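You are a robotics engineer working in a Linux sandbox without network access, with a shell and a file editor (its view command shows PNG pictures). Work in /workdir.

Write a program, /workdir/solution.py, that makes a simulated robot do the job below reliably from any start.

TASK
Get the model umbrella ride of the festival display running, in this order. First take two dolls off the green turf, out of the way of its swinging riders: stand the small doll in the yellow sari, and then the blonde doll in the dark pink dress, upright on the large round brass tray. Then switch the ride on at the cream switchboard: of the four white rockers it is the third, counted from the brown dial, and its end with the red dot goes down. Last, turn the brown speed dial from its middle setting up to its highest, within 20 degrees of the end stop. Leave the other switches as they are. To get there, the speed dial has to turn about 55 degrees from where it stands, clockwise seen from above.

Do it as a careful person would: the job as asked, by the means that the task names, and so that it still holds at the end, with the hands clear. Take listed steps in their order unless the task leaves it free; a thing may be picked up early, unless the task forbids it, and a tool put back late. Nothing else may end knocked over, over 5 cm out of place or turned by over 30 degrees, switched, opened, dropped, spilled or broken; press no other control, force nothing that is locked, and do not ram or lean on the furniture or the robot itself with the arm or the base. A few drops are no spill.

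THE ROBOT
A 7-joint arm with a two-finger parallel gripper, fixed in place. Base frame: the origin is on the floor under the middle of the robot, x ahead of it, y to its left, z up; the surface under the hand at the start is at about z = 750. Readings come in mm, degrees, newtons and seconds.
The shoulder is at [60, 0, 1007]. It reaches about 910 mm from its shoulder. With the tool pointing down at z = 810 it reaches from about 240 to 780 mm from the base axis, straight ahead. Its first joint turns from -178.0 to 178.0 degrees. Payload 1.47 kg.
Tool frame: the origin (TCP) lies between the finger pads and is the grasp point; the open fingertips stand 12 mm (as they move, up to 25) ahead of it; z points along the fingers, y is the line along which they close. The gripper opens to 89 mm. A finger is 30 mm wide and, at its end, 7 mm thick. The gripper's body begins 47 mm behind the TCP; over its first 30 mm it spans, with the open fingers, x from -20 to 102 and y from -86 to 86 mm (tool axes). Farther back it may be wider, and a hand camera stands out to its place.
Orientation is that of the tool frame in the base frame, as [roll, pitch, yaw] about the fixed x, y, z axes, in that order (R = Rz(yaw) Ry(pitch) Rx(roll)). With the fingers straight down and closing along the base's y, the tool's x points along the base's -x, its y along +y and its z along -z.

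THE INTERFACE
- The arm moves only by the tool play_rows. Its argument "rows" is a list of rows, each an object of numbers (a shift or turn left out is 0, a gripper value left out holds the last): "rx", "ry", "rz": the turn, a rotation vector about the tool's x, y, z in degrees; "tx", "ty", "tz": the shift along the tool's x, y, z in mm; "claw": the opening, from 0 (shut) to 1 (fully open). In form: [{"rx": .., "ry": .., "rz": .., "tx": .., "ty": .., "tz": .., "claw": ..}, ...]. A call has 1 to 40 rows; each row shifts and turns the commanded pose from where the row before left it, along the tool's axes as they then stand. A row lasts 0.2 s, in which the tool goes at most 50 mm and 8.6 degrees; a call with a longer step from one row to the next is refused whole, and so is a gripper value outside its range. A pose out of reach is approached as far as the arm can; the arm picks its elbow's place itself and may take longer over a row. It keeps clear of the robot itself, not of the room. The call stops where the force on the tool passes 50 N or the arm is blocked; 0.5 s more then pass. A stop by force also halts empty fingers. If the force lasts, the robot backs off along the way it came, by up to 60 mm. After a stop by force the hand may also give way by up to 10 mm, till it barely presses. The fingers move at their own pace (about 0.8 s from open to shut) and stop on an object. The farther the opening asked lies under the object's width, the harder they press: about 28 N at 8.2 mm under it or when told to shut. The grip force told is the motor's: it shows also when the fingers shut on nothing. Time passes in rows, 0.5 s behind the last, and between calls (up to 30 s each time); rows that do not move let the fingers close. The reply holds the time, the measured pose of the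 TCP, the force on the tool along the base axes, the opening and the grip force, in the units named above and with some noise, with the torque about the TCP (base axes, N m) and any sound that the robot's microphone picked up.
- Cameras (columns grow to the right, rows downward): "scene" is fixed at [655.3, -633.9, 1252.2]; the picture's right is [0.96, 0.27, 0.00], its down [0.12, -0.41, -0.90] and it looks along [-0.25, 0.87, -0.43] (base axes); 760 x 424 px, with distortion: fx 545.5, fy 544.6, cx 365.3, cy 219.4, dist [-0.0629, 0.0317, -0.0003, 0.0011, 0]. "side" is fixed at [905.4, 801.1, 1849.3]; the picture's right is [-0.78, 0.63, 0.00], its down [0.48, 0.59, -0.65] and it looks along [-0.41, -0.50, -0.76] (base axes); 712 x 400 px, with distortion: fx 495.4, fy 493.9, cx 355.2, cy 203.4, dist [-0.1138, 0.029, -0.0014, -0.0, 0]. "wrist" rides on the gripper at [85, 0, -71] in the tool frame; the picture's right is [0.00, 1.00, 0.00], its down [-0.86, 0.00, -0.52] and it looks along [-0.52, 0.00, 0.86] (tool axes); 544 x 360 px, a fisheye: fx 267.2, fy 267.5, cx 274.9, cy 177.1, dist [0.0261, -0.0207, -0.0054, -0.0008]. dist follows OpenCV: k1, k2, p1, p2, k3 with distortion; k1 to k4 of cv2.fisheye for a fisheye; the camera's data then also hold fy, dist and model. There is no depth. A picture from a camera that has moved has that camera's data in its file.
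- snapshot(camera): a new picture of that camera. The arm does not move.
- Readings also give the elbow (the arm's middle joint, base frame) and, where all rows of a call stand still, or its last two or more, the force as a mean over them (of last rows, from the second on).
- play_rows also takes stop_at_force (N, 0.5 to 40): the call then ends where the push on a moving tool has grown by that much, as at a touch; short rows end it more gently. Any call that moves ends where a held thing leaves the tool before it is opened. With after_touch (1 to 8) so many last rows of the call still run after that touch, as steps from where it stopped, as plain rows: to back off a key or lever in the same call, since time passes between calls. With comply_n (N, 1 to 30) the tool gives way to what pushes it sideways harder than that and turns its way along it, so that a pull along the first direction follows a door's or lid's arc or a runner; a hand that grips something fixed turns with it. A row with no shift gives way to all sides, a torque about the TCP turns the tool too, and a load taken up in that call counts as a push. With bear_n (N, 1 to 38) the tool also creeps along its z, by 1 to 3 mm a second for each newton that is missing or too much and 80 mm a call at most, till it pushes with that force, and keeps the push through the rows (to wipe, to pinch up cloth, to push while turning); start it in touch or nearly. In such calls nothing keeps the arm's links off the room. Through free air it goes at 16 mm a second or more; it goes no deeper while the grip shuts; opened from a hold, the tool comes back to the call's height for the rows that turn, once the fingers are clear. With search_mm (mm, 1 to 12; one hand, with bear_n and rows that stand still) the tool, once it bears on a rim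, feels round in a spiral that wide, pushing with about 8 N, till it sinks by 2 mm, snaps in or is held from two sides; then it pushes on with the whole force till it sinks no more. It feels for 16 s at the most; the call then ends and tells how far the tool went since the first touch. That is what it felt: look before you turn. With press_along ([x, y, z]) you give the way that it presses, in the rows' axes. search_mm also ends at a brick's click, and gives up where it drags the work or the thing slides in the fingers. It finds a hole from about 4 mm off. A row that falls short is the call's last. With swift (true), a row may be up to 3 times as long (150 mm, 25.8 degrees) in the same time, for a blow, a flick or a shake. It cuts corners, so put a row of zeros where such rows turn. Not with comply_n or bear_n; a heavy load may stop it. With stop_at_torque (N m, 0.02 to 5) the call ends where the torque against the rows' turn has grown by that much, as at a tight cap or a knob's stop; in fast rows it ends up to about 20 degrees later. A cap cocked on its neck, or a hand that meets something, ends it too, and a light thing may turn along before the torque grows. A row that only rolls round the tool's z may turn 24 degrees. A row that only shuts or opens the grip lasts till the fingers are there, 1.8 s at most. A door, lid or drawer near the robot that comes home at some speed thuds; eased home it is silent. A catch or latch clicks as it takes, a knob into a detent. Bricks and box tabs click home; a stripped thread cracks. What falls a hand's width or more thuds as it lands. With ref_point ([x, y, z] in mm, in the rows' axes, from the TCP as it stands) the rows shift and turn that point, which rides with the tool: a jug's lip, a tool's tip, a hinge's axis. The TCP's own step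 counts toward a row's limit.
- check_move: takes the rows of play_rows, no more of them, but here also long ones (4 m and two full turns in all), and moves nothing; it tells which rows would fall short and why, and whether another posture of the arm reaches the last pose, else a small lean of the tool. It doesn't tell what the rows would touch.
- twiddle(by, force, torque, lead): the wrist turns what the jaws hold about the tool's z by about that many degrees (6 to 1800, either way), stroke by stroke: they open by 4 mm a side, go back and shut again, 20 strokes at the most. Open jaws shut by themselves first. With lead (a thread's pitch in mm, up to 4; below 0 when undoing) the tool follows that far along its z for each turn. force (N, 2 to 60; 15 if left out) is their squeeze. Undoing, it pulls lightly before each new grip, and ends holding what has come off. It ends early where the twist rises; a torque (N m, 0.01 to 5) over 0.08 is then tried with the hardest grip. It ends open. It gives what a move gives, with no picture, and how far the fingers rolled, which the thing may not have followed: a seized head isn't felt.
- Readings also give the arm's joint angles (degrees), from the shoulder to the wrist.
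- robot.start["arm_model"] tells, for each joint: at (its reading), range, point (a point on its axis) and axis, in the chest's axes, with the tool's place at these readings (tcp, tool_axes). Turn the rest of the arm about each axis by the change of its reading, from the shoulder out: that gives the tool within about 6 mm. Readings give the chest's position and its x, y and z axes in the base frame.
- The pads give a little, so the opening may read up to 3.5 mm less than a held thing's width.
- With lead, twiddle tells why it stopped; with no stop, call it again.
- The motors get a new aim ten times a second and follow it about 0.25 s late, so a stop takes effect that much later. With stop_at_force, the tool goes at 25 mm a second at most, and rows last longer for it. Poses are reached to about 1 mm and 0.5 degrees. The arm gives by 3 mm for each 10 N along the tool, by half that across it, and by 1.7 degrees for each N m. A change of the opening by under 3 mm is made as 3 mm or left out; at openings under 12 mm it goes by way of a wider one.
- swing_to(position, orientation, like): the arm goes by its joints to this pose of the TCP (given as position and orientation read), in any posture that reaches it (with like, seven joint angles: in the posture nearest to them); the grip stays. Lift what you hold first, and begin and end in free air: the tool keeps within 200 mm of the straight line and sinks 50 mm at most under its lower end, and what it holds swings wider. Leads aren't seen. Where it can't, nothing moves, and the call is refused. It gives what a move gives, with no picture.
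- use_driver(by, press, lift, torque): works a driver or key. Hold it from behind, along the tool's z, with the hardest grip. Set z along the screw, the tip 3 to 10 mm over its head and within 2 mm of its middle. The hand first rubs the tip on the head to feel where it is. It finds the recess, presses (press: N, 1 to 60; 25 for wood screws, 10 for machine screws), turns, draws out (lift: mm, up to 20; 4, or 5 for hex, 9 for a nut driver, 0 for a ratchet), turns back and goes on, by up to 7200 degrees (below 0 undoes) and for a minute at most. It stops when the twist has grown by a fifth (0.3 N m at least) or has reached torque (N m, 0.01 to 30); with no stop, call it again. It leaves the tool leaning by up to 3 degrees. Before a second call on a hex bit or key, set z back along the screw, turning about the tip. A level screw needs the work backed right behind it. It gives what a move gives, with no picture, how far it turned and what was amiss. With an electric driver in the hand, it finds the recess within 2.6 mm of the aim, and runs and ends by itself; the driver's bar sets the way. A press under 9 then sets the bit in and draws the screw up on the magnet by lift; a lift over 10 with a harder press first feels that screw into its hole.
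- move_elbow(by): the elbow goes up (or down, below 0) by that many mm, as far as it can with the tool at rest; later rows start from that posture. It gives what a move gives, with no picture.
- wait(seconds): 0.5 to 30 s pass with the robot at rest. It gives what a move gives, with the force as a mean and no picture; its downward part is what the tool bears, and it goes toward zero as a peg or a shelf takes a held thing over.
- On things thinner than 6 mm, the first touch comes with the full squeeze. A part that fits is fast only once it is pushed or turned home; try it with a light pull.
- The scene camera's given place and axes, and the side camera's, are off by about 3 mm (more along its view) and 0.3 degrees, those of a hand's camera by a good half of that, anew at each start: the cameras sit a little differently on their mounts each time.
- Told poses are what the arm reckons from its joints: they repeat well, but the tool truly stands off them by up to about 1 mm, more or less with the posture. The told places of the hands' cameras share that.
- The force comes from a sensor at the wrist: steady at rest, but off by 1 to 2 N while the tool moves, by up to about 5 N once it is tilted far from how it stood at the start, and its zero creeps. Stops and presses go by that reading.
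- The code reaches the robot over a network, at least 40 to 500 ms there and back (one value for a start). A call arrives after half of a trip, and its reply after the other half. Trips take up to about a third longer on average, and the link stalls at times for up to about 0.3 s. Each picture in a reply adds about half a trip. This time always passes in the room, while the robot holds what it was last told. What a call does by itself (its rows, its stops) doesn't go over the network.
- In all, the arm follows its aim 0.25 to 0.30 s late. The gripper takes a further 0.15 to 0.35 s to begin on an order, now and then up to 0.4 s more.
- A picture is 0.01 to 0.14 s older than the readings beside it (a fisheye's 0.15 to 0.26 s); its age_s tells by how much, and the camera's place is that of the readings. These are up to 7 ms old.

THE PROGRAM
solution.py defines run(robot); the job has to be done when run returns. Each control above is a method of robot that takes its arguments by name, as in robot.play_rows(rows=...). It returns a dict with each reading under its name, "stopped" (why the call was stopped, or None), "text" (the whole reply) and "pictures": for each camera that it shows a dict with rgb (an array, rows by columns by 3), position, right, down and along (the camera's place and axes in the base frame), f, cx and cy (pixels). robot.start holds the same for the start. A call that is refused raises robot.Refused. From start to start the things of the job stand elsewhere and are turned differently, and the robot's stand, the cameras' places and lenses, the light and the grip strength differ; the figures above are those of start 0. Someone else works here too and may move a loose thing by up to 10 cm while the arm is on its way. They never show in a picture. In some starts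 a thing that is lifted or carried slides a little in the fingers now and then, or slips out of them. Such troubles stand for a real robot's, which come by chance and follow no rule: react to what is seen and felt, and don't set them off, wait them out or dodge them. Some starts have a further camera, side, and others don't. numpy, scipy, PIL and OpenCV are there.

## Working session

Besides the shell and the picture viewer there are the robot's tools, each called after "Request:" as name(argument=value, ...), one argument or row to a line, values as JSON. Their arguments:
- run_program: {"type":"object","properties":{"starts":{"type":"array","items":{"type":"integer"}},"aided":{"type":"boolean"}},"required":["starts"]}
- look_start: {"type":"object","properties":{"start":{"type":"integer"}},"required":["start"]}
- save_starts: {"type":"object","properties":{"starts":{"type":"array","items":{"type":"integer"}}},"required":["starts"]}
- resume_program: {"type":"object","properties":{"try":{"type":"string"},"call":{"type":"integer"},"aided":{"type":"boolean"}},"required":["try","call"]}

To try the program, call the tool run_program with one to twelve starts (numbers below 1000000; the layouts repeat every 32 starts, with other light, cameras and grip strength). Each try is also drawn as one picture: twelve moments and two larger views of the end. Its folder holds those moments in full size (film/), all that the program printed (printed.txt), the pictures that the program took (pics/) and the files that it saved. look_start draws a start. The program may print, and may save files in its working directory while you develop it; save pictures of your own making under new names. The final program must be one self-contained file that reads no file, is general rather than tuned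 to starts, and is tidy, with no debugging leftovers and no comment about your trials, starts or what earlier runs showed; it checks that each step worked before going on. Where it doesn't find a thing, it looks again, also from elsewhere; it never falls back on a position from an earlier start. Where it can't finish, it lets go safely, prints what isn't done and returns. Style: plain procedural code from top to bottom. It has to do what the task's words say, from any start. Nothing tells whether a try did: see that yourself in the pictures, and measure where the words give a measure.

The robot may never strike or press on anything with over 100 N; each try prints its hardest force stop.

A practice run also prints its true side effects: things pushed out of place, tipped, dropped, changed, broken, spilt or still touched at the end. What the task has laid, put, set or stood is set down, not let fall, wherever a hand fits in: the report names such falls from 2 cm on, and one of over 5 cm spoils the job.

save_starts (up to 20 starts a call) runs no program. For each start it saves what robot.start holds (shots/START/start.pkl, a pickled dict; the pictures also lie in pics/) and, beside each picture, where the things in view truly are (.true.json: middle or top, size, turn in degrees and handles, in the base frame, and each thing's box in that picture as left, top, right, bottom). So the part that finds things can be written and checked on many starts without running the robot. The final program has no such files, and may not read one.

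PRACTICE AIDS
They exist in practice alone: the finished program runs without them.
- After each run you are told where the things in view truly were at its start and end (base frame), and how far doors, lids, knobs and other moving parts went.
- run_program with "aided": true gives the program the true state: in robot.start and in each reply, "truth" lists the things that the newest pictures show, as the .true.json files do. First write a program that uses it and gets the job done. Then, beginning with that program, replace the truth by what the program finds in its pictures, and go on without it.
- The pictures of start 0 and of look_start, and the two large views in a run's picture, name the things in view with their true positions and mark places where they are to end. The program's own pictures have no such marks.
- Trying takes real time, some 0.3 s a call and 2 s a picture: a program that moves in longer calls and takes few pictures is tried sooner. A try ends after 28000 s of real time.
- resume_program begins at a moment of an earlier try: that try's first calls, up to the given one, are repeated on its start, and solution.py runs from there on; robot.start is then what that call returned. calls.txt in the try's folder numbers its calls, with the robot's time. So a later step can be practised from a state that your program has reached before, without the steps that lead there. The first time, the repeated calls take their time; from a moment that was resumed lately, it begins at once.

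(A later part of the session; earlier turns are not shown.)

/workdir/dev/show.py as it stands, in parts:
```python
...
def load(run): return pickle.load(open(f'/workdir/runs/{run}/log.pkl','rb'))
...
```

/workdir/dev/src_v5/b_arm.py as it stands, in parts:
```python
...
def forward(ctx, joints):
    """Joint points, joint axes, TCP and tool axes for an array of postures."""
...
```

Request:
run_program(
  starts=[26,22,23,25],
  aided=true,
)

```text
start 26: the program ran to its end; ended at 456 s after 234 calls; force stops 0; side effects: none; picture: runs/032_start26/film.png
truly, at the start (base frame, mm): yellow sari doll middle [780.0, 305.0, 841.0], turned 48.0 degrees; large brass tray middle [380.0, -233.0, 760.0], turned 170.0 degrees; blonde doll middle [912.0, 26.0, 842.0], turned 86.0 degrees; umbrella switch middle [624.0, -282.0, 802.0], turned to -0.0 degrees (shut 0.0, open 24.0); speed dial middle [625.0, -443.0, 813.0], turned to 60.0 degrees (shut 0.0, open 120.0); small potted plant middle [706.0, -63.0, 825.0], turned -90.0 degrees; swing switch middle [624.0, -235.0, 802.0], turned to -0.0 degrees (shut 0.0, open 24.0)
truly, at the end (base frame, mm): yellow sari doll middle [345.0, -253.0, 839.0], turned -130.0 degrees; large brass tray middle [380.0, -233.0, 760.0], turned 170.0 degrees; blonde doll middle [432.0, -223.0, 840.0], turned -75.0 degrees; umbrella switch middle [626.0, -282.0, 802.0], turned to 24.0 degrees (shut 0.0, open 24.0); speed dial middle [625.0, -443.0, 813.0], turned to 115.6 degrees (shut 0.0, open 120.0); blonde doll's right arm middle [407.0, -197.0, 849.0], turned to 61.9 degrees (shut 0.0, open 130.0); blonde doll's left arm middle [435.0, -246.0, 839.0], turned to 6.0 degrees (shut 0.0, open 130.0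); swing switch middle [624.0, -235.0, 802.0], turned to -0.0 degrees (shut 0.0, open 24.0); carousel switch middle [624.0, -329.0, 802.0], turned to -0.0 degrees (shut 0.0, open 24.0)
truly, parts that move: umbrella switch turns from 0 (shut) to 24 (open) degrees: -0 at the start, -0 to 24 on the way, 24 at the end; speed dial turns from 0 (shut) to 120 (open) degrees: 60 at the start, 60 to 115.6 on the way, 115.6 at the end; swing switch turns from 0 (shut) to 24 (open) degrees: -0 at the start, -0 to -0 on the way, -0 at the end; canopy tassel turns from -60 (shut) to 60 (open) degrees: 0 at the start, 0 to 0 on the way, 0 at the end; umbrella ride canopy turns from 0 (shut) to 360 (open) degrees: -0 at the start, -0 to 3041.5 on the way, 3041.5 at the end; blue-frocked doll rider turns from -70 (shut) to 70 (open) degrees: -0 at the start, -0 to 3.8 on the way, 3.2 at the end; rose-frocked doll rider turns from -70 (shut) to 70 (open) degrees: -0 at the start, -0.5 to 3.2 on the way, 3.2 at the end; black-hatted doll rider turns from -70 (shut) to 70 (open) degrees: 0 at the start, 0 to 3.6 on the way, 3.6 at the end
While standing the blonde doll on the tray: the arm did not get to [817. -61. 945.] (stopped in row 24: the arm was blocked (forearm on something outside); the commanded pose is now the measured one).
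The job is done.

start 22: the program ran to its end; ended at 327 s after 178 calls; force stops 0; side effects: none; picture: runs/032_start22/film.png
truly, at the start (base frame, mm): yellow sari doll middle [653.0, 310.0, 841.0], turned 163.0 degrees; large brass tray middle [333.0, -47.0, 760.0], turned 132.0 degrees; blonde doll middle [844.0, -164.0, 842.0], turned 35.0 degrees; umbrella switch middle [574.0, -232.0, 802.0], turned to -0.0 degrees (shut 0.0, open 24.0); speed dial middle [575.0, -393.0, 813.0], turned to 60.0 degrees (shut 0.0, open 120.0); sponge middle [300.0, -440.0, 766.0]; carousel switch middle [574.0, -279.0, 802.0], turned to -0.0 degrees (shut 0.0, open 24.0); lights switch middle [575.0, -326.0, 802.0], turned to 24.0 degrees (shut 0.0, open 24.0); swing switch middle [574.0, -185.0, 802.0], turned to -0.0 degrees (shut 0.0, open 24.0)
truly, at the end (base frame, mm): yellow sari doll middle [361.0, -10.0, 839.0], turned 53.0 degrees; large brass tray middle [333.0, -47.0, 760.0], turned 132.0 degrees; blonde doll middle [323.0, -97.0, 840.0], turned 109.0 degrees; umbrella switch middle [575.0, -232.0, 802.0], turned to 24.0 degrees (shut 0.0, open 24.0); speed dial middle [575.0, -393.0, 813.0], turned to 115.3 degrees (shut 0.0, open 120.0); blonde doll's right arm middle [351.0, -122.0, 849.0], turned to 61.9 degrees (shut 0.0, open 130.0); carousel switch middle [574.0, -279.0, 802.0], turned to -0.0 degrees (shut 0.0, open 24.0); lights switch middle [575.0, -326.0, 802.0], turned to 24.0 degrees (shut 0.0, open 24.0); swing switch middle [574.0, -185.0, 802.0], turned to -0.0 degrees (shut 0.0, open 24.0)
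truly, parts that move: umbrella switch turns from 0 (shut) to 24 (open) degrees: -0 at the start, -0 to 24 on the way, 24 at the end; speed dial turns from 0 (shut) to 120 (open) degrees: 60 at the start, 60 to 115.3 on the way, 115.3 at the end; carousel switch turns from 0 (shut) to 24 (open) degrees: -0 at the start, -0 to -0 on the way, -0 at the end; lights switch turns from 0 (shut) to 24 (open) degrees: 24 at the start, 24 to 24 on the way, 24 at the end; swing switch turns from 0 (shut) to 24 (open) degrees: -0 at the start, -0 to -0 on the way, -0 at the end; canopy tassel turns from -60 (shut) to 60 (open) degrees: 0 at the start, 0 to 2.3 on the way, 2.3 at the end; umbrella ride canopy turns from 0 (shut) to 360 (open) degrees: -0 at the start, -0 to 2562.6 on the way, 2562.6 at the end; rose-frocked doll rider turns from -70 (shut) to 70 (open) degrees: -0 at the start, -0 to 8 on the way, 3.2 at the end
The job is done.

start 23: the program ran to its end; ended at 335 s after 183 calls; force stops 0; side effects: none; picture: runs/032_start23/film.png
truly, at the start (base frame, mm): yellow sari doll middle [611.0, 360.0, 841.0], turned 132.0 degrees; large brass tray middle [361.0, 211.0, 760.0], turned 132.0 degrees; blonde doll middle [930.0, -92.0, 842.0], turned -78.0 degrees; umbrella switch middle [574.0, -232.0, 802.0], turned to -0.0 degrees (shut 0.0, open 24.0); speed dial middle [575.0, -393.0, 813.0], turned to 60.0 degrees (shut 0.0, open 120.0); swing switch middle [574.0, -185.0, 802.0], turned to -0.0 degrees (shut 0.0, open 24.0); small potted plant middle [670.0, -13.0, 825.0], turned -90.0 degrees; carousel switch middle [574.0, -279.0, 802.0], turned to -0.0 degrees (shut 0.0, open 24.0)
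truly, at the end (base frame, mm): yellow sari doll middle [358.0, 255.0, 839.0], turned -170.0 degrees; large brass tray middle [361.0, 211.0, 760.0], turned 132.0 degrees; blonde doll middle [393.0, 167.0, 840.0], turned 57.0 degrees; umbrella switch middle [576.0, -232.0, 802.0], turned to 24.0 degrees (shut 0.0, open 24.0); speed dial middle [575.0, -393.0, 813.0], turned to 114.6 degrees (shut 0.0, open 120.0); carousel switch middle [574.0, -279.0, 802.0], turned to -0.0 degrees (shut 0.0, open 24.0); lights switch middle [576.0, -326.0, 802.0], turned to 24.0 degrees (shut 0.0, open 24.0); swing switch middle [574.0, -185.0, 802.0], turned to -0.0 degrees (shut 0.0, open 24.0)
truly, parts that move: umbrella switch turns from 0 (shut) to 24 (open) degrees: -0 at the start, -0 to 24 on the way, 24 at the end; speed dial turns from 0 (shut) to 120 (open) degrees: 60 at the start, 60 to 114.6 on the way, 114.6 at the end; swing switch turns from 0 (shut) to 24 (open) degrees: -0 at the start, -0 to -0 on the way, -0 at the end; carousel switch turns from 0 (shut) to 24 (open) degrees: -0 at the start, -0 to -0 on the way, -0 at the end; lights switch turns from 0 (shut) to 24 (open) degrees: 24 at the start, 24 to 24 on the way, 24 at the end; canopy tassel turns from -60 (shut) to 60 (open) degrees: 0 at the start, 0 to 2.2 on the way, 2.2 at the end; umbrella ride canopy turns from 0 (shut) to 360 (open) degrees: -0 at the start, -0 to 2485.5 on the way, 2485.5 at the end; rose-frocked doll rider turns from -70 (shut) to 70 (open) degrees: -0 at the start, -0 to 6.4 on the way, 3.2 at the end
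The job is done.

start 25: the program ran to its end; ended at 308 s after 177 calls; force stops 1, the hardest at 50 N; side effects: none; picture: runs/032_start25/film.png
truly, at the start (base frame, mm): yellow sari doll middle [704.0, 295.0, 841.0], turned 12.0 degrees; large brass tray middle [325.0, -32.0, 760.0], turned -96.0 degrees; blonde doll middle [810.0, -115.0, 842.0], turned 119.0 degrees; umbrella switch middle [574.0, -332.0, 802.0], turned to -0.0 degrees (shut 0.0, open 24.0); speed dial middle [575.0, -493.0, 813.0], turned to 60.0 degrees (shut 0.0, open 120.0); small potted plant middle [537.0, -114.0, 825.0], turned -90.0 degrees
truly, at the end (base frame, mm): yellow sari doll middle [346.0, 11.0, 839.0], turned -108.0 degrees; large brass tray middle [325.0, -32.0, 760.0], turned -96.0 degrees; blonde doll middle [321.0, -92.0, 840.0], turned -1.0 degrees; umbrella switch middle [575.0, -332.0, 802.0], turned to 24.0 degrees (shut 0.0, open 24.0); speed dial middle [575.0, -493.0, 813.0], turned to 114.9 degrees (shut 0.0, open 120.0); blonde doll's right arm middle [288.0, -109.0, 849.0], turned to 61.9 degrees (shut 0.0, open 130.0); blonde doll's left arm middle [343.0, -96.0, 839.0], turned to 6.0 degrees (shut 0.0, open 130.0); swing switch middle [574.0, -285.0, 802.0], turned to -0.0 degrees (shut 0.0, open 24.0); small potted plant middle [537.0, -114.0, 825.0], turned -90.0 degrees; carousel switch middle [574.0, -379.0, 802.0], turned to -0.0 degrees (shut 0.0, open 24.0); lights switch middle [575.0, -426.0, 802.0], turned to 24.0 degrees (shut 0.0, open 24.0)
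truly, parts that move: umbrella switch turns from 0 (shut) to 24 (open) degrees: -0 at the start, -0 to 24 on the way, 24 at the end; speed dial turns from 0 (shut) to 120 (open) degrees: 60 at the start, 60 to 114.9 on the way, 114.9 at the end; swing switch turns from 0 (shut) to 24 (open) degrees: -0 at the start, -0 to -0 on the way, -0 at the end; carousel switch turns from 0 (shut) to 24 (open) degrees: -0 at the start, -0 to -0 on the way, -0 at the end; lights switch turns from 0 (shut) to 24 (open) degrees: 24 at the start, 24 to 24 on the way, 24 at the end; canopy tassel turns from -60 (shut) to 60 (open) degrees: 0 at the start, 0 to 0 on the way, 0 at the end; umbrella ride canopy turns from 0 (shut) to 360 (open) degrees: -0 at the start, -0 to 3030.8 on the way, 3030.8 at the end; rose-frocked doll rider turns from -70 (shut) to 70 (open) degrees: -0 at the start, -0 to 8.3 on the way, 3.2 at the end
The job is done.
```

```bash
cd /workdir; for r in 032_start26 032_start22 032_start23 032_start25; do echo == $r; grep -E "ELBOW|blocked|RAISED" runs/$r/log.txt | cut -c1-230; done; python - <<'E'
import pickle
d=pickle.load(open('/workdir/runs/032_start26/moves.pkl','rb'))
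print(d['start'])
E
```

```text
== 032_start26
  76.6     ELBOW [216.0, 219.0, 1134.0] -> pred [250.0, 210.0, 1100.0] real [251.0, 208.0, 1101.0] J[-117.0, -58.0, 132.0, 71.0, -9.0, 40.0, 73.0] -> [-125.0, -64.0, 135.0, 63.0, -8.0, 38.0, 72.0]
  77.7     ELBOW [251.0, 208.0, 1101.0] -> pred [250.0, 209.0, 1101.0] real [249.0, 210.0, 1102.0] J[-125.0, -64.0, 135.0, 63.0, -8.0, 38.0, 72.0] -> [-124.0, -64.0, 134.0, 63.0, -8.0, 38.0, 73.0]
  96.5   ELBOW [249.0, 210.0, 1102.0] -> pred [246.0, 205.0, 1117.0] real [246.0, 206.0, 1116.0] J[-124.0, -64.0, 134.0, 64.0, -8.0, 37.0, 73.0] -> [-124.0, -61.0, 133.0, 62.0, -7.0, 40.0, 70.0]
 105.2   ELBOW [246.0, 206.0, 1116.0] -> pred [250.0, 100.0, 1213.0] real [46.0, 201.0, 1226.0] J[-124.0, -61.0, 133.0, 62.0, -7.0, 40.0, 70.0] -> [-71.0, -39.0, 104.0, 115.0, -5.0, 82.0, 120.0]
 249.1     ! call128 row 24: the arm was blocked (forearm on something o heard=None z=964.5 F=[0.3, 0.2, 0.2] w=88.8 [ye 345,-253,753 y-130 t0][bl 912,26,756 y86 t0]
 249.1     ELBOW [230.0, 47.0, 1247.0] -> pred [245.0, -232.0, 1021.0] real [245.0, -232.0, 1030.0] J[7.0, 27.0, 32.0, 81.0, -61.0, 75.0, 96.0] -> [-62.0, 84.0, 84.0, 84.0, -34.0, 24.0, -54.0]
 249.1   approach RAISED Trouble('the arm did not get to [817. -61. 945.] (stopped in row 24: the arm was blocked (forearm on something outside); the commanded pose is now the measured one)')
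 249.1 take RAISED Trouble('the arm did not get to [817. -61. 945.] (stopped in row 24: the arm was blocked (forearm on something outside); the commanded pose is now the measured one)')
 268.0   ELBOW [73.0, -52.0, 1300.0] -> pred [-114.0, -235.0, 952.0] real [-128.0, -229.0, 978.0] J[-104.0, 18.0, 151.0, 133.0, -62.0, 96.0, 125.0] -> [-139.0, 100.0, 114.0, 137.0, -38.0, 68.0, -44.0]
 295.0     ELBOW [333.0, -12.0, 1126.0] -> pred [351.0, -9.0, 1067.0] real [351.0, -9.0, 1068.0] J[2.0, 57.0, -22.0, 65.0, 104.0, 57.0, -111.0] -> [2.0, 69.0, -22.0, 47.0, 104.0, 52.0, -104.0]
 296.1     ELBOW [351.0, -9.0, 1068.0] -> pred [351.0, -10.0, 1067.0] real [351.0, -11.0, 1067.0] J[2.0, 69.0, -22.0, 47.0, 104.0, 52.0, -104.0] -> [2.0, 69.0, -22.0, 46.0, 103.0, 53.0, -104.0]
 310.8   ELBOW [351.0, -11.0, 1067.0] -> pred [347.0, -9.0, 1084.0] real [347.0, -10.0, 1084.0] J[2.0, 69.0, -22.0, 46.0, 103.0, 53.0, -104.0] -> [2.0, 66.0, -22.0, 47.0, 101.0, 53.0, -100.0]
 327.6   ELBOW [347.0, -10.0, 1084.0] -> pred [320.0, 120.0, 1090.0] real [319.0, 98.0, 1115.0] J[2.0, 66.0, -22.0, 47.0, 101.0, 53.0, -100.0] -> [29.0, 62.0, -50.0, 83.0, 159.0, -81.0, -60.0]
 332.6   ELBOW [319.0, 99.0, 1115.0] -> pred [293.0, 160.0, 1101.0] real [291.0, 164.0, 1099.0] J[29.0, 62.0, -50.0, 83.0, 159.0, -81.0, -60.0] -> [44.0, 66.0, -56.0, 99.0, 152.0, -65.0, -51.0]
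 339.9   ELBOW [292.0, 163.0, 1099.0] -> pred [302.0, 163.0, 1069.0] real [297.0, 162.0, 1085.0] J[44.0, 66.0, -56.0, 99.0, 152.0, -65.0, -51.0] -> [43.0, 69.0, -54.0, 98.0, 153.0, -65.0, -49.0]
 347.8   ELBOW [297.0, 162.0, 1085.0] -> pred [289.0, 174.0, 1086.0] real [288.0, 174.0, 1086.0] J[43.0, 69.0, -54.0, 98.0, 153.0, -65.0, -49.0] -> [46.0, 68.0, -51.0, 89.0, 155.0, -76.0, -51.0]
== 032_start22
  50.0   ELBOW [-20.0, -100.0, 1275.0] -> pred [-158.0, 37.0, 1206.0] real [-74.0, -3.0, 1273.0] J[52.0, -36.0, 1.0, 130.0, 1.0, 48.0, -1.0] -> [20.0, -31.0, 55.0, 136.0, -38.0, 68.0, 106.0]
== 032_start23
  50.1   ELBOW [2.0, -114.0, 1276.0] -> pred [-148.0, -13.0, 1219.0] real [-78.0, -35.0, 1269.0] J[64.0, -36.0, 1.0, 130.0, 1.0, 48.0, -1.0] -> [31.0, -34.0, 51.0, 140.0, -42.0, 50.0, 98.0]
 186.8     ELBOW [324.0, -5.0, 1145.0] -> pred [352.0, -18.0, 1060.0] real [353.0, -17.0, 1059.0] J[1.0, 52.0, -9.0, 68.0, -16.0, 12.0, 28.0] -> [-2.0, 70.0, -6.0, 42.0, -14.0, 20.0, 24.0]
 187.8     ELBOW [353.0, -17.0, 1059.0] -> pred [352.0, -18.0, 1060.0] real [352.0, -18.0, 1060.0] J[-2.0, 70.0, -6.0, 42.0, -14.0, 20.0, 24.0] -> [-3.0, 70.0, -6.0, 42.0, -13.0, 20.0, 23.0]
 202.0   ELBOW [352.0, -18.0, 1060.0] -> pred [349.0, -19.0, 1074.0] real [349.0, -18.0, 1075.0] J[-3.0, 70.0, -6.0, 42.0, -13.0, 20.0, 23.0] -> [-3.0, 67.0, -4.0, 41.0, -13.0, 24.0, 22.0]
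 246.2   ELBOW [-65.0, -242.0, 1126.0] -> pred [-70.0, -36.0, 1272.0] real [-63.0, -91.0, 1262.0] J[-128.0, 68.0, 103.0, 144.0, -8.0, 50.0, -78.0] -> [-151.0, 40.0, 156.0, 129.0, -27.0, 53.0, 20.0]
== 032_start25
  55.0   ELBOW [-25.0, -98.0, 1275.0] -> pred [-148.0, 55.0, 1213.0] real [-63.0, 13.0, 1278.0] J[49.0, -36.0, 1.0, 130.0, 1.0, 48.0, -1.0] -> [15.0, -29.0, 57.0, 134.0, -40.0, 68.0, 107.0]
 193.5   ELBOW [314.0, 79.0, 1141.0] -> pred [116.0, 285.0, 1073.0] real [116.0, 284.0, 1073.0] J[27.0, 58.0, -61.0, 71.0, 57.0, 48.0, -14.0] -> [88.0, 81.0, -114.0, 139.0, 36.0, 95.0, 81.0]
 202.1   ELBOW [116.0, 284.0, 1073.0] -> pred [111.0, 288.0, 1059.0] real [113.0, 288.0, 1057.0] J[88.0, 81.0, -114.0, 139.0, 36.0, 95.0, 81.0] -> [89.0, 83.0, -107.0, 143.0, 42.0, 92.0, 83.0]
 209.8   ELBOW [113.0, 289.0, 1057.0] -> pred [127.0, 280.0, 1082.0] real [126.0, 280.0, 1083.0] J[90.0, 83.0, -107.0, 143.0, 42.0, 92.0, 83.0] -> [86.0, 79.0, -115.0, 130.0, 35.0, 100.0, 85.0]
 218.8   ELBOW [11.0, 229.0, 1190.0] -> pred [-33.0, 162.0, 1239.0] real [31.0, 237.0, 1185.0] J[112.0, 58.0, -128.0, 131.0, 37.0, 78.0, 19.0] -> [105.0, 61.0, -140.0, 125.0, 61.0, 78.0, -43.0]
{'chest position': [0.0, 0.1, 1007.0], 'chest axes': [[1.0, 0.0, 0.0], [0.0, 1.0, 0.0], [0.0, 0.0, 1.0]], 'arm_model': {'at': [99.91, -54.06, -53.27, 93.17, -46.73, 116.95, -143.89], 'range': [[-175.0, 175.0], [-116.0, 118.0], [-175.0, 175.0], [-3.0, 181.0], [-175.0, 175.0], [-95.0, 178.0], [-175.0, 175.0]], 'point': [[60.0, 0.0, 0.0], [60.0, 0.0, 0.0], [100.8, -233.7, 172.0], [139.1, -208.3, 197.4], [399.7, -87.4, 399.3], [399.7, -87.4, 399.3], [460.9, -42.8, 302.1]], 'axis': [[0.0, 0.0, 1.0], [-0.9851, -0.1721, 0.0], [0.1393, -0.7975, 0.587], [-0.6701, 0.3605, 0.6489], [0.7203, 0.5271, 0.451], [-0.5899, 0.8074, -0.0015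], [-0.0013, -0.0027, -1.0]], 'slides': [False, False, False, False, False, False, False], 'tcp': [460.8, -43.2, 152.4], 'tool_axes': [[-1.0, -0.0008, 0.0013], [-0.0008, 1.0, -0.0027], [-0.0013, -0.0027, -1.0]]}}
```

```bash
cd /workdir; cat > solution.py <<'E'
import pickle
def run(robot):
    out=[]
    for by in (0,90,200):
        r = robot.move_elbow(by=by) if by else robot.wait(seconds=0.5)
        r = robot.wait(seconds=0.5)
        print(r["elbow"], r["joint angles"])
        out.append(dict(j=r["joint angles"], pics={c:robot.snapshot(camera=c)["pictures"][c] for c in ("scene","side")}))
    pickle.dump(out,open("probe.pkl","wb"))
E
```

```text
(no output)
```

Request:
resume_program(
  try="032_start26",
  call=128,
  aided=true,
)

```text
start 26: the program ran to its end; ended at 263 s after 12 calls; force stops 0; side effects: none; picture: runs/033_start26/film.png
truly, at the start (base frame, mm): yellow sari doll middle [780.0, 305.0, 841.0], turned 48.0 degrees; large brass tray middle [380.0, -233.0, 760.0], turned 170.0 degrees; blonde doll middle [912.0, 26.0, 842.0], turned 86.0 degrees; umbrella switch middle [624.0, -282.0, 802.0], turned to -0.0 degrees (shut 0.0, open 24.0); speed dial middle [625.0, -443.0, 813.0], turned to 60.0 degrees (shut 0.0, open 120.0); small potted plant middle [706.0, -63.0, 825.0], turned -90.0 degrees; swing switch middle [624.0, -235.0, 802.0], turned to -0.0 degrees (shut 0.0, open 24.0)
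truly, at the end (base frame, mm): yellow sari doll middle [345.0, -253.0, 839.0], turned -130.0 degrees; large brass tray middle [380.0, -233.0, 760.0], turned 170.0 degrees; blonde doll middle [912.0, 26.0, 842.0], turned 86.0 degrees; umbrella switch middle [624.0, -282.0, 802.0], turned to -0.0 degrees (shut 0.0, open 24.0); speed dial middle [625.0, -443.0, 813.0], turned to 60.0 degrees (shut 0.0, open 120.0); blonde doll's right arm middle [928.0, -8.0, 851.0], turned to 62.0 degrees (shut 0.0, open 130.0); canopy tassel middle [868.0, 100.0, 1008.0], turned to 0.0 degrees (shut -60.0, open 60.0); canopy tassel middle [817.0, 117.0, 1005.0], turned to 0.0 degrees (shut -60.0, open 60.0); floral-frocked doll rider middle [883.0, 103.0, 868.0], turned to -0.0 degrees (shut -70.0, open 70.0); small potted plant middle [706.0, -63.0, 825.0], turned -90.0 degrees; canopy tassel middle [798.0, 144.0, 1008.0], turned to 0.0 degrees (shut -60.0, open 60.0); rose-frocked doll rider middle [806.0, 128.0, 868.0], turned to -0.0 degrees (shut -70.0, open 70.0); umbrella ride canopy middle [862.0, 169.0, 1041.0], turned to -0.0 degrees (shut 0.0, open 360.0); grey-frocked doll rider middle [931.0, 169.0, 868.0], turned to -0.0 degrees (shut -70.0, open 70.0); blue-frocked doll rider middle [806.0, 210.0, 868.0], turned to -0.0 degrees (shut -70.0, open 70.0); swing switch middle [624.0, -235.0, 802.0], turned to -0.0 degrees (shut 0.0, open 24.0)
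truly, parts that move: umbrella switch turns from 0 (shut) to 24 (open) degrees: -0 at the start, -0 to -0 on the way, -0 at the end; speed dial turns from 0 (shut) to 120 (open) degrees: 60 at the start, 60 to 60 on the way, 60 at the end; swing switch turns from 0 (shut) to 24 (open) degrees: -0 at the start, -0 to -0 on the way, -0 at the end; umbrella ride canopy turns from 0 (shut) to 360 (open) degrees: -0 at the start, -0 to -0 on the way, -0 at the end; blue-frocked doll rider turns from -70 (shut) to 70 (open) degrees: -0 at the start, -0 to -0 on the way, -0 at the end; rose-frocked doll rider turns from -70 (shut) to 70 (open) degrees: -0 at the start, -0 to -0 on the way, -0 at the end; black-hatted doll rider turns from -70 (shut) to 70 (open) degrees: 0 at the start, 0 to 0 on the way, 0 at the end; floral-frocked doll rider turns from -70 (shut) to 70 (open) degrees: -0 at the start, -0 to -0 on the way, -0 at the end
[245.0, -232.0, 1031.1] [-61.6, 84.4, 84.2, 84.0, -33.7, 24.2, -54.4]
[250.8, -199.9, 1117.0] [-56.4, 63.9, 67.2, 85.1, 20.5, 21.6, -88.6]
[273.0, -107.9, 1185.0] [-32.3, 44.0, 25.2, 80.3, 73.2, 41.5, -112.9]
```

```bash
cd /workdir; sh dev/build.sh dev/spy.py; cat > dev/t20.py <<'E'
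import pickle,sys,numpy as np,cv2
from types import SimpleNamespace
src=''.join(open(f'/workdir/dev/src/{f}').read() for f in 'a_head.py b_arm.py c_see.py d_plan.py e_task.py'.split())
exec(src)
d=pickle.load(open('/workdir/runs/032_start26/moves.pkl','rb'))['start']
ctx=SimpleNamespace(robot=SimpleNamespace(start=d),chest=np.array(d['chest position']),chest_axes=np.array(d['chest axes']).T)
P=pickle.load(open('/workdir/runs/033_start26/probe.pkl','rb'))
rows=[]
for p in P:
    pts,ax,tcp,turn=[x[0] for x in forward(ctx,np.array([p['j']]))]
    row=[]
    for c in('scene','side'):
        pic=p['pics'][c]; S=2
        im=cv2.resize(np.array(pic['rgb'],np.uint8),None,fx=S,fy=S,interpolation=cv2.INTER_CUBIC)
        R=np.array([pic['right'],pic['down'],pic['along']]);K=np.array([[pic['f'],0,pic['cx']],[0,pic.get('fy',pic['f']),pic['cy']],[0,0,1]])
        def pr(x):
            q=R@(x-np.array(pic['position'])); u=cv2.projectPoints(q[None],np.zeros(3),np.zeros(3),K,np.array(pic['dist'],float))[0][0,0]; return tuple((u*S).round().astype(int).tolist()),pic['f']*S/q[2]
        if len(sys.argv)>1:
            for b in eval(sys.argv[1]):
                u,k=pr(b[0]); cv2.circle(im,u,int(b[1]*k),(255,0,0),1)
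        else:
            for a,b in zip(pts,pts[1:]): cv2.line(im,pr(a)[0],pr(b)[0],(255,0,0),1)
            for k in (1,3,5):
                for s in(25,50,75,100,125):
                    cv2.circle(im,pr(pts[k]+s*ax[k])[0],3,(0,160,0),-1);cv2.circle(im,pr(pts[k]-s*ax[k])[0],3,(0,0,255),-1)
        u=pr(pts[3])[0]; x0=int(np.clip(u[0]-380,0,im.shape[1]-900));y0=int(np.clip(u[1]-300,0,im.shape[0]-520))
        row.append(im[y0:y0+520,x0:x0+900])
    rows.append(np.hstack(row))
cv2.imwrite('/workdir/dev/t.png',np.vstack(rows)[...,::-1])
E
python dev/t20.py
```

```text
(no output)
```

View /workdir/dev/t.png

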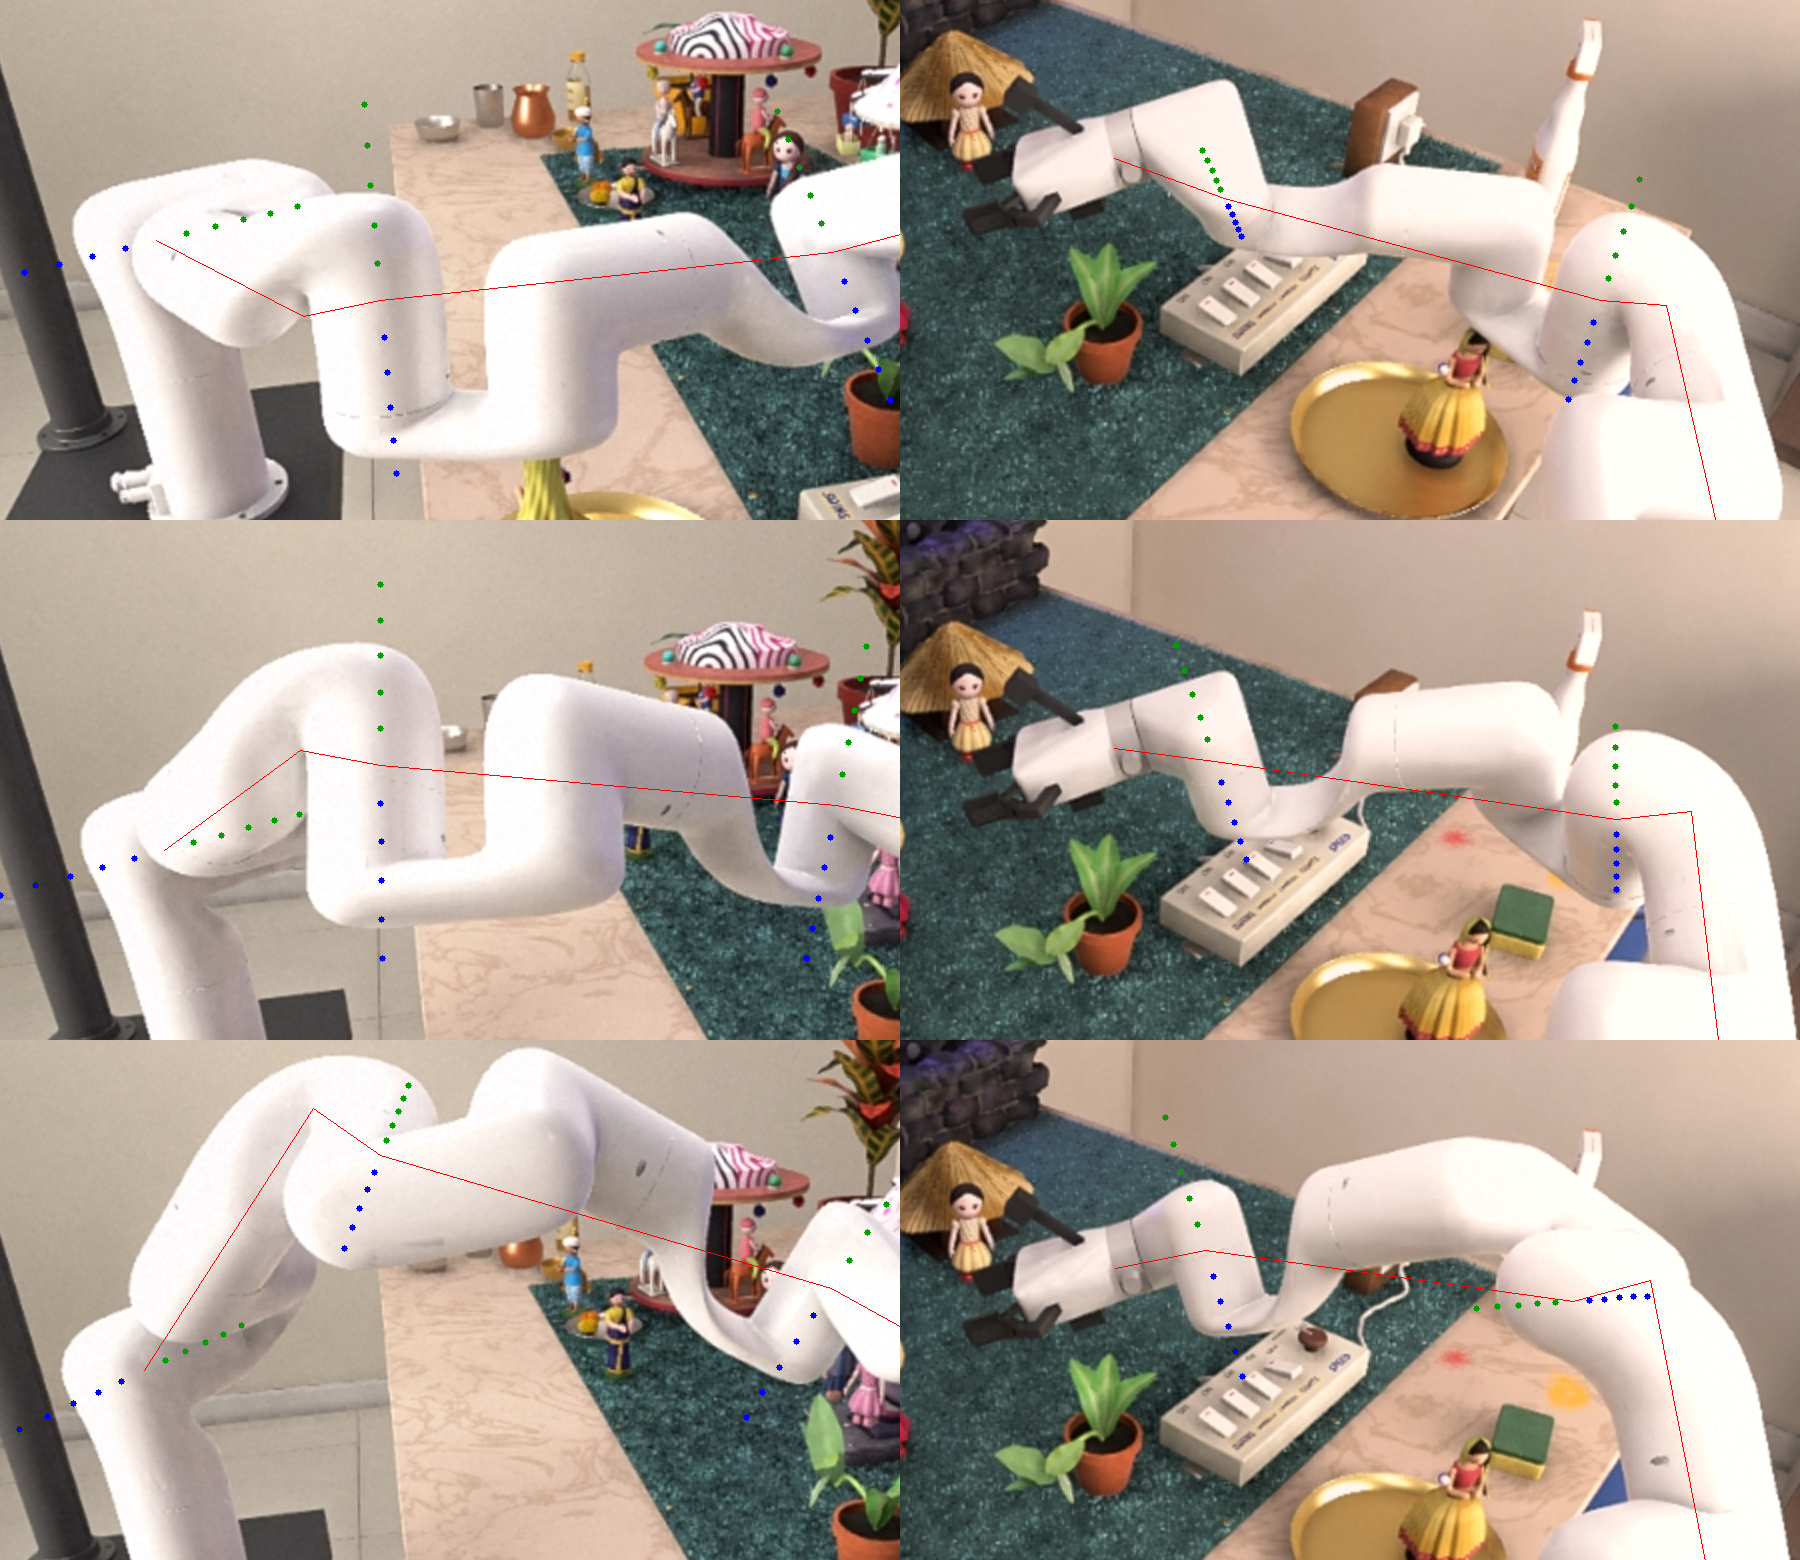

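```bash
cd /workdir; cat dev/src/a_head.py | head -90; python dev/t20.py "[(pts[j]+a*ax[4]+s*ax[h],56) for j,a,h,s in [(2,0,3,25),(3,0,3,-65),(3,0,3,15),(3,60,3,-65),(5,-235,3,-60),(5,-225,3,0),(5,-145,3,0),(5,-65,5,-35),(5,0,5,-35),(5,0,5,15)]]"
```

```text
"""Clear two dolls onto the brass tray, switch the umbrella ride on and turn it up.

Lengths are in mm and angles in degrees, in the robot's base frame. Everything is
found with the wrist camera, by comparing its pictures with simple coloured models.
"""
from types import SimpleNamespace

import cv2
import numpy as np
from scipy import ndimage
from scipy.spatial.transform import Rotation

UP = np.array([0.0, 0.0, 1.0])
FULL_OPENING = 89.0
WRIST = 250.0  # The wrist lies this far behind the TCP,
ARM_LENGTH = 695.0  # and gets this far from the shoulder.
TRAVEL_Z = 1180.0  # At this height the hand is above the whole display.
REACH = 940.0  # Things are sought up to this level distance from the shoulder.
STAND_OFF = 80.0  # The fingers come to a doll, and leave it, straight over this length.
CARRY_LIFT = 38.0  # A doll is carried with her feet this far off the ground.
SAG = 19.0  # The cloth doll sags by this angle when she is lifted level by the neck.
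DIAL_TURN = 54.0

# Places high up to look from: azimuth, distance from the shoulder and tilt of the fingers.
SWEEPS = [
    [(a, 430.0, 38.0) for a in (-45, -15, 15, 45)]
    + [(a, 620.0, 55.0) for a in (50, 25, 0, -25)],
    [(a, 540.0, 45.0) for a in (-55, -35, -10, 12, 38)]
    + [(a, 360.0, 28.0) for a in (65, 30, 0, -30)]]

# Heights and sizes of the things.
TABLE_Z = 750.0
TURF_Z = 756.0
TRAY_Z, TRAY_RIM_Z, TRAY_RADIUS = 754.0, 770.0, 115.0
BOARD_Z, MARK_Z, DIAL_TOP_Z, DIAL_RADIUS = 798.0, 810.0, 818.0, 19.0
RIDE_RADIUS, SWING_RADIUS = 97.0, 140.0

# The grid on which the turf and the obstacles are mapped.
CELL = 10.0
GRID_X = np.arange(100.0, 1151.0, CELL)
GRID_Y = np.arange(-900.0, 1001.0, CELL)
GRID_Z = np.arange(760.0, 1251.0, CELL)
GRID_CORNER = np.array([GRID_X[0], GRID_Y[0], GRID_Z[0]])

# Mean and spread of (red - green) / sum, (green - blue) / sum and log(sum).
COLOURS = {
    "any": ((0.08, 0.05, 5.9), (0.13, 0.10, 0.6)),
    "turf": ((-0.088, -0.002, 5.6), (0.016, 0.012, 0.3)),
    "marble": ((0.042, 0.032, 6.45), (0.014, 0.008, 0.2)),
    "brass": ((0.06, 0.125, 6.35), (0.025, 0.022, 0.2)),
    "glare": ((0.0, 0.03, 6.63), (0.018, 0.04, 0.06)),
    "white": ((0.018, -0.008, 6.55), (0.02, 0.018, 0.15)),
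    "gold": ((0.082, 0.17, 6.0), (0.031, 0.037, 0.33)),
    "lime": ((0.029, 0.179, 6.1), (0.018, 0.024, 0.33)),
    "black": ((0.05, 0.05, 5.2), (0.05, 0.055, 0.5)),
    "red": ((0.324, -0.05, 5.7), (0.12, 0.044, 0.32)),
    "hair": ((0.045, 0.097, 6.34), (0.026, 0.024, 0.25)),
    "skin": ((0.04, 0.015, 6.3), (0.045, 0.03, 0.32)),
}
PALE = ("gold", "lime", "hair", "skin")  # These can be mistaken for glare or brass.

# Things as coloured balls (x, y, z above the foot, radius). A doll faces along its -y.
SARI_BALLS = [
    (0, 0, 20, 22, "black"), (0, 0, 42, 35, "red"), (0, -1, 51, 38, "gold"),
    (5, 0, 76, 33, "gold"), (3, -6, 100, 22, "gold"), (3, 0, 125, 13, "red"),
    (-16, -3, 123, 10, "skin"), (7, -3, 154, 12, "black"), (8, 2, 152, 15, "lime"),
    (10, 6, 125, 14, "lime"), (19, 7, 100, 16, "lime")]
BLONDE_BALLS = [
    (-8, 2, 145, 30, "hair"), (-11, -8, 142, 24, "skin"), (-33, -10, 166, 7, "red"),
    (23, 12, 135, 10, "hair"), (27, 12, 116, 10, "hair"), (28, 12, 97, 11, "hair"),
    (26, 11, 80, 9, "hair"), (-1, 21, 115, 10, "hair"), (-1, 21, 97, 7, "hair"),
    (-4, 0, 96, 18, "red"), (-2, -2, 74, 18, "red"), (-1, -1, 47, 29, "red"),
    (-10, 0, 10, 11, "red"), (10, 0, 10, 11, "red"),
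    (-31, -15, 98, 8, "skin"), (-38, -30, 94, 7, "skin"), (-42, -44, 90, 7, "skin")]
CANOPY_BALLS = [(0, 0, 290, 45, "white")] + [
    (51 * np.cos(a), 51 * np.sin(a), 265, 28, "white") for a in np.arange(8) * np.pi / 4]
HUB = np.array([0.0, 0.0, 75.0])  # The middle of a model, about which it is turned.
HEAD_RADII = np.array([32.0, 29.0, 30.0])  # The blonde doll's head,
CROWN = np.array([-0.4, -1.1, 30.0])  # and the spot on it where her hair runs out from.


class Trouble(Exception):
    """A step could not be done or did not work."""
```

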